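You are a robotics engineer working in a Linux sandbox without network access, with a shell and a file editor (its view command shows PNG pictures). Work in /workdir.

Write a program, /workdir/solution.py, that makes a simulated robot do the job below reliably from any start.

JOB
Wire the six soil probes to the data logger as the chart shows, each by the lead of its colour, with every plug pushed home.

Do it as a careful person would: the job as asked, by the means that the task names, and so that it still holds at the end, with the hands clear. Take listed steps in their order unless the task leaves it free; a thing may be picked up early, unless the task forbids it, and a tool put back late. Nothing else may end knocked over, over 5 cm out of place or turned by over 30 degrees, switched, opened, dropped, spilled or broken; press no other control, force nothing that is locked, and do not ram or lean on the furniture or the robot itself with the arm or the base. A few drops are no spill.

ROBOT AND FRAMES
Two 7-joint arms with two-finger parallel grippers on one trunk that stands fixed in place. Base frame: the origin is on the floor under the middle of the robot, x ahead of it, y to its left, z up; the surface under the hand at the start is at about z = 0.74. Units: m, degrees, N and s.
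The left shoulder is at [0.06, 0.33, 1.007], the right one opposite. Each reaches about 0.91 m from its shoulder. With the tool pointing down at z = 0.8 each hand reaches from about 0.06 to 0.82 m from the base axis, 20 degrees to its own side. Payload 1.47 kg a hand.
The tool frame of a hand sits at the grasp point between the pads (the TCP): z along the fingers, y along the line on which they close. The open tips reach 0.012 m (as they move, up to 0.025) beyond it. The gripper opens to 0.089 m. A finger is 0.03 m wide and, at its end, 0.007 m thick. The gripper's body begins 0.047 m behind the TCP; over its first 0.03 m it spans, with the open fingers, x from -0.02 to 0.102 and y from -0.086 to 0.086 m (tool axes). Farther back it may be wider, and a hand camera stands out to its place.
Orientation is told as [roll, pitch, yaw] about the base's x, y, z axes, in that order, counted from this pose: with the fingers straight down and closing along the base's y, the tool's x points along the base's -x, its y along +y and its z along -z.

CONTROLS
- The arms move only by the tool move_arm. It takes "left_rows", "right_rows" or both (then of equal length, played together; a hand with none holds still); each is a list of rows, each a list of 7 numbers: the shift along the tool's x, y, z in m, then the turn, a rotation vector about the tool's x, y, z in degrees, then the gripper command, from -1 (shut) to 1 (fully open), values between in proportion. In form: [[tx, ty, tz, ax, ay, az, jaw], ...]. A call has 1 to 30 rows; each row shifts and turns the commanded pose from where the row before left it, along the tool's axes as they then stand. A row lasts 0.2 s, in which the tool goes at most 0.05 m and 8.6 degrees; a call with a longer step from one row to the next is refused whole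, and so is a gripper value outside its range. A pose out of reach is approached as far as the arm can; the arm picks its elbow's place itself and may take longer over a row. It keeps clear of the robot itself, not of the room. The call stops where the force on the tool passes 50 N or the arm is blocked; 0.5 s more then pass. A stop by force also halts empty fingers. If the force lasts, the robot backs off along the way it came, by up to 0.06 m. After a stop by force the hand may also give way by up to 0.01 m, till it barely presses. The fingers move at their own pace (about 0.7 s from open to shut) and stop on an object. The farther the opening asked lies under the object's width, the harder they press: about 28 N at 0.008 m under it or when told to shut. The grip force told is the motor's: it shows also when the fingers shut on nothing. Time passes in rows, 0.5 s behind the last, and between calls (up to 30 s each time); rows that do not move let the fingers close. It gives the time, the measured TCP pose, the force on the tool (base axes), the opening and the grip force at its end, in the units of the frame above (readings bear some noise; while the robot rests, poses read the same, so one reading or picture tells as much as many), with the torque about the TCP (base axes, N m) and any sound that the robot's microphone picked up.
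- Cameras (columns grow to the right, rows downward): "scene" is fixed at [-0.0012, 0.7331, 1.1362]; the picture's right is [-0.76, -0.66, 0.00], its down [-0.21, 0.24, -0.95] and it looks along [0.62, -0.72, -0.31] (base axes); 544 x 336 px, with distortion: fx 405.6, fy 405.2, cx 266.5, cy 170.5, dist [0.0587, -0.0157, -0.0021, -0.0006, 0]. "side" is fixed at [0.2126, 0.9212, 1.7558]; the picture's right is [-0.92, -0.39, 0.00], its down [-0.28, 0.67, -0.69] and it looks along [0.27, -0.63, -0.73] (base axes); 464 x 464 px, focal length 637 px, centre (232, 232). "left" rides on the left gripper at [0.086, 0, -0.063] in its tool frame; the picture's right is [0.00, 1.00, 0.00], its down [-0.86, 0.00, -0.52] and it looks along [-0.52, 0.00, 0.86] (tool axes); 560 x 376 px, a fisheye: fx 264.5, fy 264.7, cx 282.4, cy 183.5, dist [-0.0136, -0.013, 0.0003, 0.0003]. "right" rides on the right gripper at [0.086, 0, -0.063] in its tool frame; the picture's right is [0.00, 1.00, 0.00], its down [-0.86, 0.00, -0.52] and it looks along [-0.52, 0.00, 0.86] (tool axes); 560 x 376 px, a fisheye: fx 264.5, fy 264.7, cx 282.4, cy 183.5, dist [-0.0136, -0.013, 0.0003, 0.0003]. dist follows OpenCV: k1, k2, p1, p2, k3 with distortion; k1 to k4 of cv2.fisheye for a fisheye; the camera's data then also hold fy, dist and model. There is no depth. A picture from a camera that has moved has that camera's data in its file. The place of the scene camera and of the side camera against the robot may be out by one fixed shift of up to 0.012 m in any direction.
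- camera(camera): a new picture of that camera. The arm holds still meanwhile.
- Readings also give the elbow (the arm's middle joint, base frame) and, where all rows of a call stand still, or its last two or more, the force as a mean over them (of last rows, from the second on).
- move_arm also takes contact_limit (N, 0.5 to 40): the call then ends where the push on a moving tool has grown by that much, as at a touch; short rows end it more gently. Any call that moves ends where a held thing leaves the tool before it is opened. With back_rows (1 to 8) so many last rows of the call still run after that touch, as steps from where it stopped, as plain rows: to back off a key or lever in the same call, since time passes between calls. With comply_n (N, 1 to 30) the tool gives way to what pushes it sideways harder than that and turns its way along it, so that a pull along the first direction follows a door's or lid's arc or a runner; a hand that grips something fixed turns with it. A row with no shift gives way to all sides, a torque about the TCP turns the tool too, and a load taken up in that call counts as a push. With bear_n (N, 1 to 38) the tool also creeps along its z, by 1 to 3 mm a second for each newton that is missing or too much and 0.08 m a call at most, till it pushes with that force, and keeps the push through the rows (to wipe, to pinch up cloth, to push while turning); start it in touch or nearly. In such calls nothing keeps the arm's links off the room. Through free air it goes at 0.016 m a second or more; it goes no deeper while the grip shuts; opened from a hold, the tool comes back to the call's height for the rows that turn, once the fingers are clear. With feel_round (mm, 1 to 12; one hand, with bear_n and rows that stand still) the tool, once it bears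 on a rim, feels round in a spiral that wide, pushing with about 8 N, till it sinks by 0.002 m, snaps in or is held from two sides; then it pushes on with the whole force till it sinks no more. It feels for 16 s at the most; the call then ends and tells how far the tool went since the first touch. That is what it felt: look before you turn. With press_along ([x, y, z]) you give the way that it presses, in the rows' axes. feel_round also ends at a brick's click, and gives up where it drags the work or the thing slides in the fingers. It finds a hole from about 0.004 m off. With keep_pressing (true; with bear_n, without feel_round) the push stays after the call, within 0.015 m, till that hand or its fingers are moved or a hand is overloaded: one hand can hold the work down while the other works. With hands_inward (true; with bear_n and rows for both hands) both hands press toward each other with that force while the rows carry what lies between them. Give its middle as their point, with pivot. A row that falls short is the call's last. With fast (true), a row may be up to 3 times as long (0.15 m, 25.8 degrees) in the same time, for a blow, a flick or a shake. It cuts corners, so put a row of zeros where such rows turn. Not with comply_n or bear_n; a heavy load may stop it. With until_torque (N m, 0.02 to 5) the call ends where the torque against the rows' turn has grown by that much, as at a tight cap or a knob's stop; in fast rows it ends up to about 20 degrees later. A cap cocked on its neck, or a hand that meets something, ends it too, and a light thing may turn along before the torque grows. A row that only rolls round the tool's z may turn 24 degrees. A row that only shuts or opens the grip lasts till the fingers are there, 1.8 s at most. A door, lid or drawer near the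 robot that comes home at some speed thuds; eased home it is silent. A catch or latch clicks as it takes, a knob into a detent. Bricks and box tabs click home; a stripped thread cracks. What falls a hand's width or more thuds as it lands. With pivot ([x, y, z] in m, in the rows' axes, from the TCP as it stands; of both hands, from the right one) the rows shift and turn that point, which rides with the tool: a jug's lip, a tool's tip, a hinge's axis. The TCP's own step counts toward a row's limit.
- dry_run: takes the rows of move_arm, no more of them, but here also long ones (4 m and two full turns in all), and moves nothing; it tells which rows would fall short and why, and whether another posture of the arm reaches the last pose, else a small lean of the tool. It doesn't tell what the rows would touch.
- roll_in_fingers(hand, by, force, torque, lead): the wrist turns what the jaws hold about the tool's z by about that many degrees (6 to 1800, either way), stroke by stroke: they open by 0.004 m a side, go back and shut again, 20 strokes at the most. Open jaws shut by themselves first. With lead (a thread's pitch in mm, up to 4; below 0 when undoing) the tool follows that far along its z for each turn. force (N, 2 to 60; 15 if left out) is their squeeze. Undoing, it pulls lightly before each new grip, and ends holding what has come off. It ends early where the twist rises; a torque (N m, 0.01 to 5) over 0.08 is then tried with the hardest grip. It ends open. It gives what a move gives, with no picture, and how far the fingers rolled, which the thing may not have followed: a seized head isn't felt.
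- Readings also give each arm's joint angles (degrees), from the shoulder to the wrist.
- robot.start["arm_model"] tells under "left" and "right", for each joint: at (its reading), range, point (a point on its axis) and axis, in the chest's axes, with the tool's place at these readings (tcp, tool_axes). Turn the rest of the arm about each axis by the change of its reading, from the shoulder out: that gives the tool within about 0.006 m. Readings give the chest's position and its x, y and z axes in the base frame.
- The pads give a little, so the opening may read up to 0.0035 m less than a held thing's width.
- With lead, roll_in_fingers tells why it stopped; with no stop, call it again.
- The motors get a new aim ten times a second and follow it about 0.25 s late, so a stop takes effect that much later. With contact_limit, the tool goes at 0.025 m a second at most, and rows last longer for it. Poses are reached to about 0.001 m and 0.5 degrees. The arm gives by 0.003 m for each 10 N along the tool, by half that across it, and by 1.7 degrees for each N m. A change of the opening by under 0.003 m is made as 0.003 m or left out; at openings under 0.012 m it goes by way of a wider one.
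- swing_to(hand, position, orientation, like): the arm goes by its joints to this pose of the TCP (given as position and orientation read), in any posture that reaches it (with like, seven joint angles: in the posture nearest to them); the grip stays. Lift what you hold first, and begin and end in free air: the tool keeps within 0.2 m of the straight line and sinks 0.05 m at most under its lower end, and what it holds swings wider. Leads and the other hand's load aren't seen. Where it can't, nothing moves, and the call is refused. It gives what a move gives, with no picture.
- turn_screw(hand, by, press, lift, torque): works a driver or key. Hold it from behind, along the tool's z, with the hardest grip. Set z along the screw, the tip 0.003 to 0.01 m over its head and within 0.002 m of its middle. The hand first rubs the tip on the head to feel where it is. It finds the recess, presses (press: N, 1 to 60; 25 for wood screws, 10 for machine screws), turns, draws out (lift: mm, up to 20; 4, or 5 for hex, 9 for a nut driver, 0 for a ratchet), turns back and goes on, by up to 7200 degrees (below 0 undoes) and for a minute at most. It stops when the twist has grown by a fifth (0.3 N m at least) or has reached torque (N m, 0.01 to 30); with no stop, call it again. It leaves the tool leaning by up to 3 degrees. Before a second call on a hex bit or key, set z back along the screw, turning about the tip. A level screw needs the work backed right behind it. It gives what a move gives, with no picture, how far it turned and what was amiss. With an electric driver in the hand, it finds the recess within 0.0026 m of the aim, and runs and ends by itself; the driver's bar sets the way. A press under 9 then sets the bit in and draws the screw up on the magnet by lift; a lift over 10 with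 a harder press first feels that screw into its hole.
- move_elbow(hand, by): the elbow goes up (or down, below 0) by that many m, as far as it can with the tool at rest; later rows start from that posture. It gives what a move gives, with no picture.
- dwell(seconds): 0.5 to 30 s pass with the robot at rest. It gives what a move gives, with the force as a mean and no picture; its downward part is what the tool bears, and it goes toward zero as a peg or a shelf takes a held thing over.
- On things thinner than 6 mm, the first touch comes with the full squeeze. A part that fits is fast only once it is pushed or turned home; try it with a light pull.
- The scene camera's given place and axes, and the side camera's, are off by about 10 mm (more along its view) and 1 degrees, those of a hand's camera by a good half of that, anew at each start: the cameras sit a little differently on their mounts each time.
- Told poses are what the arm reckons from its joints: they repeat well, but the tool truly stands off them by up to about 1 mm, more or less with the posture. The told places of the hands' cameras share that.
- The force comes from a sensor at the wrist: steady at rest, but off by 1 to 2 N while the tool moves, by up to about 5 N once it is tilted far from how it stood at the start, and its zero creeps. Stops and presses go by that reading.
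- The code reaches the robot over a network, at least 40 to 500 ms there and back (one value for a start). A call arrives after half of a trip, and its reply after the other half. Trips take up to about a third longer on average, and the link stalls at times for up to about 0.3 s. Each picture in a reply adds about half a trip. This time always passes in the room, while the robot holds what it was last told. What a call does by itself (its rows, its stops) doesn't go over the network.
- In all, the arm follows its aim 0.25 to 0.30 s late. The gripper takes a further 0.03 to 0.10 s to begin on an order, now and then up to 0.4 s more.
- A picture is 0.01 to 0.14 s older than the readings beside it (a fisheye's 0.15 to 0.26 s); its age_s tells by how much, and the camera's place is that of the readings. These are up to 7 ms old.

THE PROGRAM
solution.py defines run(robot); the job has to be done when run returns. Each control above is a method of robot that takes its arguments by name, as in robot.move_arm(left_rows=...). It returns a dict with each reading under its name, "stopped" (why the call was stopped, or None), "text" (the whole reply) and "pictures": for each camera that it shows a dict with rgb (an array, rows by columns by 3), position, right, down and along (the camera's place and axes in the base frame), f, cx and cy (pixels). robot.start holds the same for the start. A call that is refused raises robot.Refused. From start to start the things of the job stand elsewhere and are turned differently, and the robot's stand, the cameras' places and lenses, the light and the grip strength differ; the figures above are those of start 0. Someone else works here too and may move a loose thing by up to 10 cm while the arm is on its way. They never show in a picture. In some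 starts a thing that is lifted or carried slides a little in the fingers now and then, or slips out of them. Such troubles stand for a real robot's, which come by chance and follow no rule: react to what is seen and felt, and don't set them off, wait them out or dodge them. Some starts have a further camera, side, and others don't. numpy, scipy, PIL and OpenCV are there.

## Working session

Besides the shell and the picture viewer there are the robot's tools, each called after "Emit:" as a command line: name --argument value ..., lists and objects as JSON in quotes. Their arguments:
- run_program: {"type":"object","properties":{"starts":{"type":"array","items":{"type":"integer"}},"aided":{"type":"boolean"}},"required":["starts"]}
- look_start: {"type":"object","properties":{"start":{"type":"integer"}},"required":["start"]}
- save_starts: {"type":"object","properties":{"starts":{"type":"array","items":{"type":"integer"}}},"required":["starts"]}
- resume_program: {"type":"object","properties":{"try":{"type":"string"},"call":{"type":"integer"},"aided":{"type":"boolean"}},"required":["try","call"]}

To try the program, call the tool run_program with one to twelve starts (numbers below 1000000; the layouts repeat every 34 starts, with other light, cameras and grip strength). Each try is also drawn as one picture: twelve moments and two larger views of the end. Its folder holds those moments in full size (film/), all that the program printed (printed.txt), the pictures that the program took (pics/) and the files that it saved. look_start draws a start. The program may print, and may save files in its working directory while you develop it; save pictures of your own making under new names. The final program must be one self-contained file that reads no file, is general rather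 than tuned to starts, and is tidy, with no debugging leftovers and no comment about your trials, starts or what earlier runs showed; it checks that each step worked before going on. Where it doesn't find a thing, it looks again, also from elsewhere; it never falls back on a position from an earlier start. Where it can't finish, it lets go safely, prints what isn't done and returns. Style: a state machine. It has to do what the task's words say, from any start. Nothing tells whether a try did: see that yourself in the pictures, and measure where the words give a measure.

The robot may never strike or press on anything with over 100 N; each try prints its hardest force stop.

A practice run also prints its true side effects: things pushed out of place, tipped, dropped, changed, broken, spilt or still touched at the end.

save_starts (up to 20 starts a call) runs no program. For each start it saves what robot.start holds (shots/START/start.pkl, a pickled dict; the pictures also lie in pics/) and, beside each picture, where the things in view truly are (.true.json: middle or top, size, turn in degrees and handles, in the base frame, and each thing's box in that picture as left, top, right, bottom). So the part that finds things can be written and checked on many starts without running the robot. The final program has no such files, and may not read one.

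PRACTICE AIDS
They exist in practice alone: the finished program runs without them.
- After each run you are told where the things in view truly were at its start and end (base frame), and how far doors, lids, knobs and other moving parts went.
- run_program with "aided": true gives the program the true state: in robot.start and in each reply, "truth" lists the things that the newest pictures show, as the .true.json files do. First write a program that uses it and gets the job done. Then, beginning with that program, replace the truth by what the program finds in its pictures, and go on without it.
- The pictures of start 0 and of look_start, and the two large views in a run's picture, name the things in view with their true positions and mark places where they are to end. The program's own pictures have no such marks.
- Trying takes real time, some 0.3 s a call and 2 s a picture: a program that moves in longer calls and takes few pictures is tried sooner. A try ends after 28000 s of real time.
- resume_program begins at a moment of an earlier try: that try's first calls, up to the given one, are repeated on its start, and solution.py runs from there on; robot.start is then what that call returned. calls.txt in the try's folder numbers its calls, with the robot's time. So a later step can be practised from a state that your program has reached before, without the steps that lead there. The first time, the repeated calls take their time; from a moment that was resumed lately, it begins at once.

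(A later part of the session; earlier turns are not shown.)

```bash
cd /workdir && wc -l src/*.py && cat build.sh
```

```text
   85 src/dev_wrap.py
  122 src/p1_geometry.py
  208 src/p2_sockets.py
  235 src/p3_plugs.py
   79 src/p4_chart.py
  239 src/p5_arm.py
  441 src/p6_plan.py
  503 src/p7_job.py
 1912 total
#!/bin/bash
cd /workdir
cat src/p[1-9]*.py > sol.py
if [ "$1" = final ]; then cp sol.py solution.py
elif [ "$1" = resume ]; then (cat sol.py; echo "RESUME = ('$2', $3, ${4:-9999})"; cat src/dev_wrap.py) > solution.py
elif [ -n "$1" ]; then cat sol.py $1 src/dev_wrap.py > solution.py
else cat sol.py src/dev_wrap.py > solution.py; fi
python -m py_compile solution.py
```

```bash
cd /workdir && sed -n 1,420p src/p7_job.py
```

```text
# ---------------------------------------------------------------- the job

SURVEY_STATIONS = [  # from the logger: back and to the arm's own side; then height, lean and outward yaw
    (0.10, 0.00, 1.05, 48, 0), (0.18, 0.00, 0.95, 45, 0), (0.17, 0.02, 0.92, 20, 25), (0.16, 0.17, 0.93, 35, 20),
    (0.14, 0.12, 0.92, 0, 10), (0.17, 0.13, 0.94, -20, 20), (0.17, 0.03, 0.92, 0, 50), (0.20, 0.03, 0.94, -10, 85)]
TABLE_STATIONS = SURVEY_STATIONS[4:]
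STATION_SHIFTS = np.array([[0, 0, 0], [-0.03, 0.05, 0.02], [0.02, -0.04, 0.01]])
EMPTY_GAP, FIRM_GAP = 0.0015, 0.0115  # what the gripper reads: at most when empty, at least with the barrel well inside
POKES = np.array(  # to the right and up
    [[0, 0.5], [0, 2.7], [0, -1.7], [2.2, 0.5], [-2.2, 0.5], [0, 4.9], [0, -3.9], [0, 0.5]]) / 1000
HELD_SWING = 6  # degrees
MOST_TROUBLES, MOST_STEPS = 30, 400


class State(Enum):
    SURVEY = auto()    # find the boxes, read the chart, find the plugs
    PLAN = auto()      # choose the next plug, its socket and the arm
    SEARCH = auto()    # look for plugs that are missing
    LOOK = auto()      # see the plug afresh from above
    RAKE = auto()      # draw it away from a box
    GRIP = auto()
    PUT_DOWN = auto()  # lay it where it can be gripped better
    CARRY = auto()
    AIM = auto()       # measure the socket's place
    FEEL = auto()      # find the hole with the pin
    PUSH = auto()
    REGRIP = auto()    # take the plug anew where it sticks in its socket
    HOLD = auto()      # press the logger down with the other hand
    RELEASE = auto()
    RECOVER = auto()
    INSPECT = auto()
    FINISH = auto()
    END = auto()


class Job:
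    """The state machine. The method of a state's name does its step and returns the next state."""

    def __init__(self, robot):
        readings = dict(robot.start)
        self.arms = {hand: Arm(robot, hand, readings) for hand in HANDS}
        self.arm = self.arms["left"]  # the arm at work
        self.holder = None  # the other arm while it holds the logger down; else it is parked
        self.middle = np.array([0.62, 0.05, TABLE_Z])  # where the work centres, until the logger is found
        self.bench = self.route = self.first_boxes = None
        self.held = None  # the plug in the hand's frame
        self.overhead = None  # the last view of the plug from above
        self.unloaded = None  # the force and the torque that the sensor reads just before the pin touches
        self.failed = None  # the state that ran into the last trouble
        self.snagged = False
        self.steps = self.troubles = self.searches = self.regrips = 0

    def step(self, state):
        self.steps += 1
        left = min(MOST_STEPS - self.steps, MOST_TROUBLES - self.troubles)
        if left < (0 if self.held is None else -10):
            state = State.FINISH
        try:
            return getattr(self, state.name.lower())()
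        except Trouble as trouble:
            print(f"{state.name}: {trouble}")
            self.troubles, self.failed, self.snagged = self.troubles + 1, state, isinstance(trouble, Snag)
            return State.END if state is State.FINISH else State.RECOVER

    # ------------------------------------------------------------ looking about

    def engage(self, arm, posture, place, axes, rest=0):
        """Brings an empty hand to a pose in free air, with the other hand out of its way."""
        if arm is not self.arm:
            self.arm.park(parking(self.arm.side, self.middle))
            self.arm = arm
        arm.adopt(posture, place, axes)
        arm.travel(place, axes, rest)

    def tour(self, arm, stations, shift):
        """The views from these stations."""
        for number, (back, aside, z, lean, yaw) in enumerate(stations):
            place = at_height(self.middle + [-back, arm.side * aside, 0], z) + shift
            least = arm.side * arm.model.azimuth(place) + (45 if arm.hand == "right" else 30) * DEG
            axes = attitude(arm.side * max(yaw * DEG, least), lean * DEG)
            place = arm.model.within_reach(place, axes)
            if number == 0:
                self.engage(arm, ELBOW_UP[arm.hand], place, axes, rest=3)
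            else:
                arm.travel(place, axes, rest=3)
            yield arm.look()

    def find_the_boxes(self):
        arm, boxes, views = self.arms["right"], {}, []
        for x, y in ((0.45, 0.04), (0.43, 0.14), (0.45, -0.06), (0.39, 0.08), (0.50, 0.0)):
            self.engage(arm, ELBOW_UP["right"], np.array([x, y, 1.0]), attitude(0, 45 * DEG), rest=3)
            views.append(arm.look())
            loggers = find_boxes(views[-1], "logger")
            if loggers:
                self.middle = boxes.setdefault(LOGGER, loggers[0]).middle
                for planter in find_boxes(views[-1], "planter"):
                    boxes.setdefault(LOGGER + (1 if planter.middle[1] < self.middle[1] else -1), planter)
            if len(boxes) == 3:
                return [boxes[i] for i in range(3)], views
        raise Trouble("the logger and the planters are not all in sight")

    def survey(self):
        boxes, chart_views = self.find_the_boxes()
        shift = STATION_SHIFTS[self.troubles % len(STATION_SHIFTS)]
        tours = {hand: list(self.tour(arm, SURVEY_STATIONS, shift)) for hand, arm in self.arms.items()}
        views = chart_views + tours["right"] + tours["left"]
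        boxes, mounts, misses = calibrate(views, boxes)
        if np.median(np.concatenate(misses)) > 0.6:
            raise Trouble("the views of the sockets don't agree")
        points = table_grid(boxes)[::4, ::4]
        for hand, arm in self.arms.items():
            table = np.vstack([view.sample(points)[open_table(view, points, boxes)] for view in tours[hand]])
            arm.mount, arm.grey = mounts[hand], np.median(np.log(table + 6), 0)
        for view in views:
            view.grey = self.arms[view.hand].grey
        for box in boxes:
            box.labels = learn_labels(views, box)
        sockets = read_chart(chart_views + [view for tour in tours.values() for view in tour[:2]], boxes)
        if sockets is None:
            raise Trouble("the chart can't be read")
        self.bench, self.first_boxes = Bench(self.arms, boxes, sockets), list(boxes)
        plugs = [plug for tour in tours.values() for view in tour[-len(TABLE_STATIONS):]
                 for plug in self.bench.update(view)]
        self.bench.front = min([plug.middle[0] for plug in plugs if plug.score > 0.85], default=self.bench.front) + 0.04
        return State.PLAN

    def search(self):
        if self.searches >= 2 * len(STATION_SHIFTS):
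            return State.FINISH
        arm = self.arm if self.searches % 2 == 0 else self.arms[HANDS[self.arm.hand == HANDS[0]]]
        shift = STATION_SHIFTS[self.searches // 2]
        self.searches += 1
        for view in self.tour(arm, TABLE_STATIONS, shift):
            if self.bench.update(view):
                break
        return State.PLAN

    def track(self, number):
        """Measures a box's place anew. Returns how far it has moved, and the view."""
        arm, box, filled = self.arm, self.bench.boxes[number], self.bench.filled(number)
        for step in (np.zeros(3), 0.025 * (UP - box.inward + box.across), 0.025 * (UP - box.inward - 2 * box.across)):
            if step.any():
                arm.shift(step, rest=3, contact_limit=6)
            view = arm.look()
            found = track_box(view, box, filled) or track_box(view, search_box(view, box), filled)
            if found:
                self.bench.place_box(number, found)
                return norm(found.sockets - box.sockets).max(), view
        raise Trouble(f"the sockets of a {box.kind} are not in sight")

    # ------------------------------------------------------------ on the table

    def plan(self):
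        if all(socket.done for socket in self.bench.sockets):
            return State.INSPECT
        self.route = self.bench.next_route()
        if self.route is None:
            return State.SEARCH
        self.bench.attempts[self.route.plug.colour] += 1
        return State.LOOK

    def look(self):
        bench, route = self.bench, self.route
        place, axes = route.pose
        place = route.arm.model.within_reach(at_height(place, TRAVEL_Z), axes)
        self.engage(route.arm, route.posture, place, axes, rest=3)
        bench.stance = route.arm, route.posture
        if abs(self.arm.gap - GRIP_GAP) > 0.002:
            self.arm.set_gap(GRIP_GAP)
        self.overhead = self.arm.look()
        bench.forget(route.plug)
        plug = min((plug for plug in bench.update(self.overhead) if plug.colour == route.plug.colour),
                   key=lambda plug: norm(plug.middle - route.plug.middle) - 0.02 * plug.score, default=None)
        if plug is None or norm(plug.middle - route.plug.middle) > 0.025:
            return State.PLAN
        plug, *_ = plugs = [fit_plug([self.overhead], seen, np.array([0.01, 0.01, 0.0005, 0.3, 0.02]))
                            for seen in [plug, *bench.neighbours(plug)]]
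        for fitted in plugs:
            if fitted.score > 0.5:
                bench.note(bench.resting(fitted))
        self.route = bench.route(bench.resting(plug), route.socket)
        if self.route is None:
            return State.PLAN
        if bench.stance != (self.route.arm, self.route.posture) or self.arm.angle_to(self.route.pose[1]) > 35 * DEG:
            return State.LOOK
        return State.GRIP if self.route.grip else State.RAKE

    def rake(self):
        arm, (place, axes) = self.arm, self.route.pose
        arm.move((place + 0.018 * UP - 0.1 * axes[:, 2], axes))
        arm.set_gap(0)
        arm.move((place + 0.018 * UP, axes), contact_limit=4)
        arm.feel_toward(place + 0.0015 * UP, 3, 0.0015)
        arm.feel_toward(arm.aim[0] + self.route.stroke, 6, 0.003)
        arm.rise()
        arm.set_gap(GRIP_GAP)
        self.bench.missed_places.append(place + FINGER_DEPTH * axes[:, 2])
        self.bench.forget(self.route.plug)
        self.bench.note(replace(self.route.plug, middle=self.route.plug.middle + 0.03 * unit(self.route.stroke)))
        return State.PLAN

    def grip(self):
        bench, route, arm = self.bench, self.route, self.arm
        place, axes = route.pose
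        arm.move((place - 0.1 * axes[:, 2], axes))
        arm.move((place - 0.04 * axes[:, 2], axes), rest=2, contact_limit=6)
        plug = fit_plug([self.overhead, arm.look()], route.plug, np.array([0.005, 0.005, 0.001, 0.2, 0.05]))
        if plug.score < 0.4 or norm(plug.middle - route.plug.middle) > 0.006:
            raise Trouble(f"the {plug.colour} plug is not where it was")
        plug = bench.resting(plug)
        place, axes = bench.grip_pose(plug, route.grip)
        if not self.close_on(place, axes):
            bench.missed_places.append(place + FINGER_DEPTH * axes[:, 2])
            raise Trouble(f"the fingers don't get the {plug.colour} plug alone")
        bench.forget(plug)
        held = plug.seen_from(arm.place, hand_frame(arm.axes))
        self.held = replace(held, middle=held.middle * [1, 0, 1], yaw=0.0)
        arm.shift(0.0025 * UP)
        if plug.clutter[(PLUG_SPAN > -route.grip.ahead) & (PLUG_SPAN < 28)].max(initial=0) > 0.5:
            self.haul([(arm.place - 0.035 * heading(plug.yaw), arm.axes)])
        if route.spot is not None:
            return State.PUT_DOWN
        if arm.gap < FIRM_GAP or (held.middle - 0.009 * held.axis)[2] < -FINGER_DEPTH:
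            bench.missed_places.append(place + FINGER_DEPTH * axes[:, 2])
            raise Trouble(f"the {plug.colour} plug is not held well enough to be pushed")
        return State.CARRY

    def close_on(self, place, axes):
        """Feels down to the table round a plug and shuts the fingers. Returns whether they hold one thing."""
        arm, back, (least, most) = self.arm, -axes[:, 2], self.route.grip.gaps
        arm.move((place + 0.018 * back, axes), contact_limit=6)
        if not arm.feel_toward(place + 0.006 * back, 4, 0.002):
            arm.feel_toward(place - 0.003 * back, 4, 0.0008)
        arm.shift(0.0007 * UP)
        if arm.place[2] - place[2] > 0.006:
            return False
        arm.set_gap(0)
        if arm.gap > most:  # a lead that lies beside the plug may be caught too
            arm.set_gap(GRIP_GAP)
            arm.move((place + 0.0045 * UP, axes))
            arm.set_gap(0)
        return least < arm.gap < most

    def check_hold(self):
        if self.arm.gap < EMPTY_GAP:
            raise Trouble(f"the {self.held.colour} plug has slipped out of the fingers")

    def haul(self, poses):
        """Carries the plug so slowly that a lead which draws taut stops the hand before it shifts a box."""
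        arm, passed = self.arm, [self.arm.pose]
        for pose in poses:
            for _ in range(3):
                free = arm.play(arm.steps(pose, stride=0.003), contact_limit=4) and arm.is_at(*pose)
                self.check_hold()
                if free or norm(arm.force[:2]) > 2.2:
                    break
            if not free:
                arm.move(*passed[:-3:-1], stride=0.004, contact_limit=10)
                self.bench.missed_places.append(self.route.pose[0] + FINGER_DEPTH * self.route.pose[1][:, 2])
                raise Snag(f"the hand with the {self.held.colour} plug is held back")
            passed.append(pose)

    def put_down(self):
        bench, arm, spot = self.bench, self.arm, self.route.spot
        place, axes = bench.grip_pose(spot, replace(self.route.grip, aside=0))
        self.haul(bench.carry_path(arm.pose, (place + 0.015 * UP, axes)))
        arm.feel_toward(place + 0.001 * UP, 3, 0.001)
        arm.set_gap(GRIP_GAP)
        self.held = None
        bench.note(spot)
        bench.used_spots.append(spot)
        self.route = bench.route(spot, self.route.socket)
        return State.LOOK if self.route else State.PLAN

    # ------------------------------------------------------------ into the socket

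    def socket_pose(self, depth):
        return self.bench.socket_pose(self.route.socket, self.held, self.route.twist.roll, depth)

    @property
    def box(self):
        return self.bench.boxes[self.route.socket.box]

    @property
    def offset(self):
        """How far the socket lies to the right of its box's middle."""
        return (self.bench.place_of(self.route.socket) - self.box.middle) @ self.box.across

    @property
    def drift(self):
        """How far the box has been shifted in all."""
        return norm(self.box.sockets - self.first_boxes[self.route.socket.box].sockets).max()

    @property
    def needs_holding(self):
        return self.route.socket.box == LOGGER and self.drift > 0.004 and self.holder is None

    def pin(self):
        """The tip of the held plug."""
        return self.arm.place + hand_frame(self.arm.axes) @ self.held.tip

    def depth(self):
        """How deep the pin is in its socket, if the plug still sits in the fingers as it was gripped."""
        return (self.pin() - self.bench.place_of(self.route.socket)) @ self.box.inward

    def carry(self):
        place, axes = self.socket_pose(-STANDOFF)
        self.haul(self.bench.carry_path(self.arm.pose, (place + 0.055 * UP, axes)))
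        self.arm.play([], rest=2)
        return State.AIM

    def aim(self):
        return State.CARRY if self.track(self.route.socket.box)[0] > 0.012 else State.FEEL

    def feel(self):
        """Pokes for the hole, gently, and never so far that the fingers could reach the box."""
        arm, box = self.arm, self.box
        place, axes = self.socket_pose(-0.004)
        arm.move(self.socket_pose(-STANDOFF), (place, axes), rest=2, contact_limit=6)
        self.unloaded, self.regrips = (arm.force, arm.torque), 0
        for right, up in POKES:
            self.check_hold()
            start, arm.aim = place + right * box.across + up * UP, arm.pose
            arm.play(arm.steps((start, axes), (start + 0.012 * box.inward, axes), stride=0.001), contact_limit=6)
            if self.pin_is_caught():
                return State.PUSH
            arm.shift(-(self.depth() + 0.005) * box.inward)
        self.bench.missed_sockets.append((self.route.socket, *self.bench.stance))
        raise Trouble(f"the {self.held.colour} plug doesn't find its socket")

    def pin_is_caught(self):
        """A pin that is in the hole doesn't follow the hand sideways."""
        arm, box = self.arm, self.box
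        outward, before = np.copysign(1, self.offset) * box.across, arm.force
        arm.play(arm.steps((arm.aim[0] - 0.0032 * outward - 0.0007 * box.inward, arm.aim[1]), stride=0.002), rest=2)
        load = arm.force - self.unloaded[0]
        return max(load @ outward, (arm.force - before) @ outward) > 1.5 + 0.15 * max(0, -load @ box.inward)

    def push(self):
        """Pushes till the plug snaps home. Twisted to and fro, it goes in with less force than would shift the box.

        The farther a socket lies from its box's middle, the less force it takes to turn the box away.
        So the pin also bears down, and toward the middle.
        """
        arm, box = self.arm, self.box
        offset, swing = (0, HELD_SWING) if self.holder else (self.offset, self.route.twist.swing)
        most, wanted = 16.5 - 45 * abs(offset), 40 * offset * box.across + 3 * UP
        arm.heard = ""
        for force in [4.5] if self.needs_holding else np.minimum(most - 2.5 + 0.75 * np.arange(8), most):
            self.check_hold()
            mouth = self.pin() - self.depth() * box.inward
            load = arm.force - self.unloaded[0]
            moment = arm.torque - self.unloaded[1] - np.cross(mouth - arm.place, load)
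            shift, turn = (part - (part @ box.inward) * box.inward for part in ((load - wanted) / 3000, 8 * moment))
            arm.twist(mouth, box.inward, force - self.unloaded[0] @ box.inward, swing,
                      np.clip(shift, -0.0015, 0.0015), np.clip(turn, -0.6, 0.6))
            if "snap" in arm.heard:
                return State.RELEASE
            if self.depth() > PIN_LENGTH + 0.001:
                break
        return State.REGRIP

    def regrip(self):
        """A plug that is slow to go in creeps back in the fingers, till they would touch the box."""
        bench, arm, socket = self.bench, self.arm, self.route.socket
        self.regrips += 1
        if arm.jaw == -1:
            self.draw_back()
        plug = bench.stuck(self.track(socket.box)[1], socket)
        if plug is None:
            raise Trouble(f"the {socket.colour} plug has fallen off its socket")
        socket.done, self.held = True, None
        if self.needs_holding and self.drift < 0.04:
            return State.HOLD
        if self.regrips > 4 or self.drift > (0.04 if self.holder else 0.02):
            self.free_the_logger()
            return State.PLAN
        socket.done, self.held = False, second_hold(socket, self.route.grip.lean)
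        place, axes = self.socket_pose((plug.tip - bench.place_of(socket)) @ self.box.inward)
        arm.move((place + 0.03 * UP, axes), (place, axes), rest=2, contact_limit=4)
        self.unloaded = arm.force, arm.torque
        arm.set_gap(0)
        return State.PUSH

    def hold(self):
        """Once it has been shifted, the logger slides under the push. Then the other hand presses it on the table."""
        bench, socket = self.bench, self.route.socket
        right, left = self.arms.values()
        pusher, holder = (right, left) if self.offset > 0 else (left, right)
        route = bench.push_route(pusher, socket)
        if route is None:
            raise Trouble(f"the {pusher.hand} arm doesn't reach the {socket.colour} plug in its socket")
        self.route, bench.stance = route, (pusher, route.posture)
        touch, axes = bench.holding_pose(holder, route)
        over = {pusher: (route.posture, at_height(route.pose[0] - 0.03 * self.box.inward, TRAVEL_Z), route.pose[1]),
                holder: (ELBOW_UP[holder.hand], touch - 0.08 * axes[:, 2], axes)}
        posture, place, turned = over[left]
        self.engage(left, posture, left.model.within_reach(place + [0, 0.2, 0], turned), turned)
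        self.arm, self.holder = pusher, holder
        right.adopt(*over[right])
        right.travel(*over[right][1:])
        left.move((place, turned))
        holder.set_gap(0)
        holder.move((touch + 0.015 * UP, axes), contact_limit=4)
        if not holder.feel_toward(touch - 0.006 * UP, 3, 0.002):
            raise Trouble("the fingers don't find the logger's top")
        for force in (12, 30, 30, 30):
            sideways = at_height(holder.force - 0.25 * force * self.box.inward, 0)  # the fingers also draw it back
            holder.press(-UP, force, steps=[[*sideways / 9000 @ holder.axes, 0, 0, 0]] * 3, rest=1, keep_pressing=True)
        pusher.move((route.pose[0] + 0.045 * UP - 0.03 * self.box.inward, route.pose[1]), rest=2)
        return State.REGRIP

    def free_the_logger(self):
        """Ends the holding. The left hand is parked and the right one stays at work."""
        if self.holder:
            right, left = self.arms.values()
            for arm in (right, left):
                arm.aim = arm.pose
                arm.rise()
            left.move((left.model.within_reach(left.place + [0, 0.2, 0], left.axes), left.axes))
```

```bash
cd /workdir && sed -n 420,510p src/p7_job.py; cat src/dev_wrap.py
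```

```text
            left.move((left.model.within_reach(left.place + [0, 0.2, 0], left.axes), left.axes))
            left.park(parking(left.side, self.middle))
            self.arm, self.holder = right, None

    def draw_back(self):
        """Takes the fingers off a plug in a socket, to where the camera sees the box."""
        arm, inward = self.arm, self.box.inward
        arm.set_gap(GRIP_GAP)
        arm.aim = arm.pose
        arm.move((arm.place - 0.003 * inward, arm.axes), (arm.place + 0.045 * UP - 0.025 * inward, arm.axes), rest=2)

    def release(self):
        socket = self.route.socket
        self.held, socket.done, socket.home, self.searches = None, True, True, 0
        self.bench.attempts[socket.colour] = 0
        self.draw_back()
        self.track(socket.box)
        self.free_the_logger()
        return State.PLAN

    # ------------------------------------------------------------ setbacks and the end

    def recover(self):
        """Lays down what the hand still holds, and looks at the table again."""
        bench, arm, route = self.bench, self.arm, self.route
        arm.aim = arm.pose
        at_socket = self.failed in (State.FEEL, State.PUSH)
        if self.held and at_socket and arm.gap < EMPTY_GAP:
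            return State.REGRIP
        if self.held and arm.jaw == -1 and arm.gap > EMPTY_GAP:
            if at_socket and self.holder:
                return State.REGRIP
            if at_socket:
                arm.move(self.socket_pose(-2 * STANDOFF), contact_limit=8)
            if self.failed not in (State.PUT_DOWN, State.RECOVER) and not self.snagged:
                plug = Plug(route.plug.colour, at_height(arm.place, route.plug.middle[2]), attitude_angles(arm.axes)[0])
                relay = bench.relay_route([replace(route, plug=plug, pose=arm.pose)], route.socket)
                self.route = replace(route, spot=relay.spot if relay else route.plug)
                return State.PUT_DOWN
            arm.feel_toward(at_height(arm.place, bench.table_z + FINGER_DEPTH), 4, 0.003)
        if abs(arm.gap - GRIP_GAP) > 0.002:
            arm.set_gap(GRIP_GAP)
        if self.held:
            self.held, self.searches = None, 0
        arm.rise()
        self.free_the_logger()
        if bench is None:
            return State.SURVEY
        bench.update(self.arm.look())
        return State.PLAN

    def inspect(self):
        """Looks whether every plug is still in its socket."""
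        bench = self.bench
        for number in (0, 1, 2) if self.arm.hand == "left" else (2, 1, 0):
            box = bench.boxes[number]
            arm = self.arm if number == LOGGER else self.arms["left" if number < LOGGER else "right"]
            place = at_height(box.middle - 0.11 * box.inward, TRAVEL_Z)
            axes = attitude(arm.model.azimuth(place) + arm.side * 45 * DEG, 20 * DEG)
            self.engage(arm, ELBOW_UP[arm.hand], arm.model.within_reach(place, axes), axes, rest=3)
            view = self.track(number)[1]
            for socket in bench.sockets:
                if socket.box == number and bench.is_bare(view, socket):
                    socket.done = socket.home = False
        return State.FINISH if all(socket.done for socket in bench.sockets) else State.PLAN

    def finish(self):
        self.arm.set_gap(GRIP_GAP)
        self.free_the_logger()
        arm = self.arm
        arm.park(parking(arm.side, self.middle))
        if self.bench is None:
            print("Not done: no probe is wired.")
        else:
            for socket in self.bench.sockets:
                if not socket.home:
                    print(f"Not done: the {socket.colour} plug is not home in its {self.bench.boxes[socket.box].kind}.")
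        return State.END


def run(robot):
    job, state = Job(robot), State.SURVEY
    while state is not State.END:
        state = job.step(state)


# DEV ONLY
import pickle as _pickle, time as _time, contextlib as _ctx, traceback as _tb, sys as _sys
class _Logged:
    def __init__(s, robot):
        s._r = robot; s.start = robot.start; s.Refused = robot.Refused; s.log = []; s._keep('start', {}, robot.start)
    def _keep(s, name, k, r):
        c = dict(r); c['pictures'] = {h: {a: (cv2.imencode('.png', np.ascontiguousarray(b))[1] if a == 'rgb' else b) for a, b in p.items()} for h, p in (r.get('pictures') or {}).items() if h in HANDS}
        s.log.append((name, k, c))
    def __getattr__(s, name):
        f = getattr(s._r, name)
        def call(**k):
            try: r = f(**k)
            except s._r.Refused as e:
                s.log.append((name, k, str(e))); print(f'  #{len(s.log)-1} {name} REFUSED {e}'); raise
            s._keep(name, k, r); n = len(s.log) - 1
            h = k.get('hand') or ('left' if 'left_rows' in k else 'right')
            if name == 'camera': print(f'  #{n} camera {k["camera"]}')
            elif name == 'dry_run': print(f'  #{n} dry', r['text'][:300].replace('\n', ' | '))
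            else:
                extra = [l[:60] for l in r['text'].split('\n') if not l.startswith(('left_', 'right_', 'chest', 'time_s')) and 'joints allow' not in l]
                print(f'  #{n} {name[:5]} {h[0]} {len(k.get(h+"_rows", []))}', r[h+'_position'], r[h+'_orientation'], 'q', np.round(r[h+'_joint angles']).astype(int).tolist(), 'F', r[h+'_contact_force'], 'gap', r[h+'_finger_gap'], 't', r['time_s'], '>> ' + ' | '.join(extra) if extra else '')
            return r
        return call
import os as _os, zlib as _zlib, io as _io
class _P(_pickle.Pickler):
    def persistent_id(s, o):
        if isinstance(o, _Logged): return 'robot'
        if isinstance(o, dict) and 'left_position' in o: return 'readings'
        if isinstance(o, np.ndarray) and o.dtype == float and o.ndim == 3 and o.shape[1] > 200: return ('points', o[0, 0].copy(), o.shape)
        if isinstance(o, State): return ('state', o.name)
        if isinstance(o, type) and o.__module__ == Job.__module__: return ('class', o.__name__)
class _U(_pickle.Unpickler):
    def persistent_load(s, p):
        if p == 'robot': return s.robot
        if p == 'readings': return s.readings
        if p[0] == 'state': return State[p[1]]
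        if p[0] == 'class': return globals()[p[1]]
        return grid(p[1], heading(0), heading(np.pi / 2), np.arange(p[2][1]) * MAP_STEP, np.arange(p[2][0]) * MAP_STEP)
def _snap(job, state):
    _os.makedirs('snap', exist_ok=True); b = _io.BytesIO(); _P(b).dump((job, state, list((k, v) for k, v in job.arm.readings.items() if k != 'pictures')))
    open(f'snap/{len(job.arm.robot.log) - 1}.pkl', 'wb').write(_zlib.compress(b.getvalue(), 1))
def _unsnap(robot, run, call):
    u = _U(_io.BytesIO(_zlib.decompress(open(f'/workdir/runs/{run}/snap/{call}.pkl', 'rb').read()))); u.robot = robot; u.readings = {}
    job, state, items = u.load(); u.readings.update(items); return job, state
_step = Job.step
def _logged_step(s, state):
    r = s.route; t = _time.process_time(); np.set_printoptions(precision=4, suppress=True, linewidth=200)
    d = ''
    if state.name in ('LOOK', 'GRIP', 'RAKE') and r:
        p = r.plug; d = f"{p.colour} {p.middle} yaw {p.yaw/DEG:.0f} sc {p.score:.2f} c {r.cost:.2f} > {r.socket.box}.{r.socket.number} {r.arm.hand} sw {r.posture.swivel/DEG:.0f} grip {r.grip and tuple(vars(r.grip).values())} roll {r.twist and str(r.twist.roll)+'/'+str(r.twist.swing)}" + ('' if r.spot is None else f" spot {r.spot.middle} {r.spot.yaw/DEG:.0f}")
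    if state.name == 'PLAN': d = ' '.join(f'[{b.middle[0]:.4f} {b.middle[1]:.4f} {b.middle[2]:.4f} {b.yaw/DEG:.1f}]' for b in s.bench.boxes)
    print(' ==', state.name, d, f'(cpu {t:.0f})')
    global _job; _job = s
    _snap(s, state)
    return _step(s, state)
Job.step = _logged_step
_caught, _twist, _stuck, _track = Job.pin_is_caught, Arm.twist, Bench.stuck, Job.track
def _pin(s):
    global _job; _job = s
    d, b, o = s.depth(), s.arm.force, np.copysign(1, s.offset) * s.box.across; r = _caught(s); f = s.arm.force
    print('  depth', d, (f - b) @ o, (f - s.unloaded[0]) @ o, (s.unloaded[0] - f) @ s.box.inward); return r
def _tw(s, point, along, force, *a):
    _twist(s, point, along, force, *a); j = _job
    print('  push', force, j.depth() * 1000, (s.force - j.unloaded[0]) @ np.column_stack([j.box.inward, j.box.across, UP]))
def _st(s, view, socket):
    p = _stuck(s, view, socket); print('  seen', socket.box, socket.number, p and f'{1000 * (p.middle - s.seated(socket).middle) @ s.boxes[socket.box].inward:.1f} {p.score:.2f}'); return p
def _tr(s, n):
    global _job; _job = s
    r = _track(s, n); print('  moved', r[0]); return r
Job.pin_is_caught, Arm.twist, Bench.stuck, Job.track = _pin, _tw, _st, _tr
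_run = run
if 'RESUME' in globals():
    def _run(robot):
        job, state = _unsnap(robot, *RESUME[:2]); robot.log += [robot.log[0]] * RESUME[1]; n = 0
        while state is not State.END and n < RESUME[2]: state = job.step(state); n += 1
def run(robot):
    r = _Logged(robot); t = _time.time()
    with open('out.txt', 'w', buffering=1) as f, _ctx.redirect_stdout(f):
        try: _run(r)
        except Exception: _tb.print_exc(file=f)
    _pickle.dump(r.log, open('log.pkl', 'wb'))
    L = [l for l in open('out.txt') if not l.startswith(' ')]
    print(''.join(l for l in L if not l.startswith('Not done'))[-400:], sum(l.startswith('Not done') for l in L), 'not done', len(r.log), 'calls', round(_time.time() - t), 's')
```

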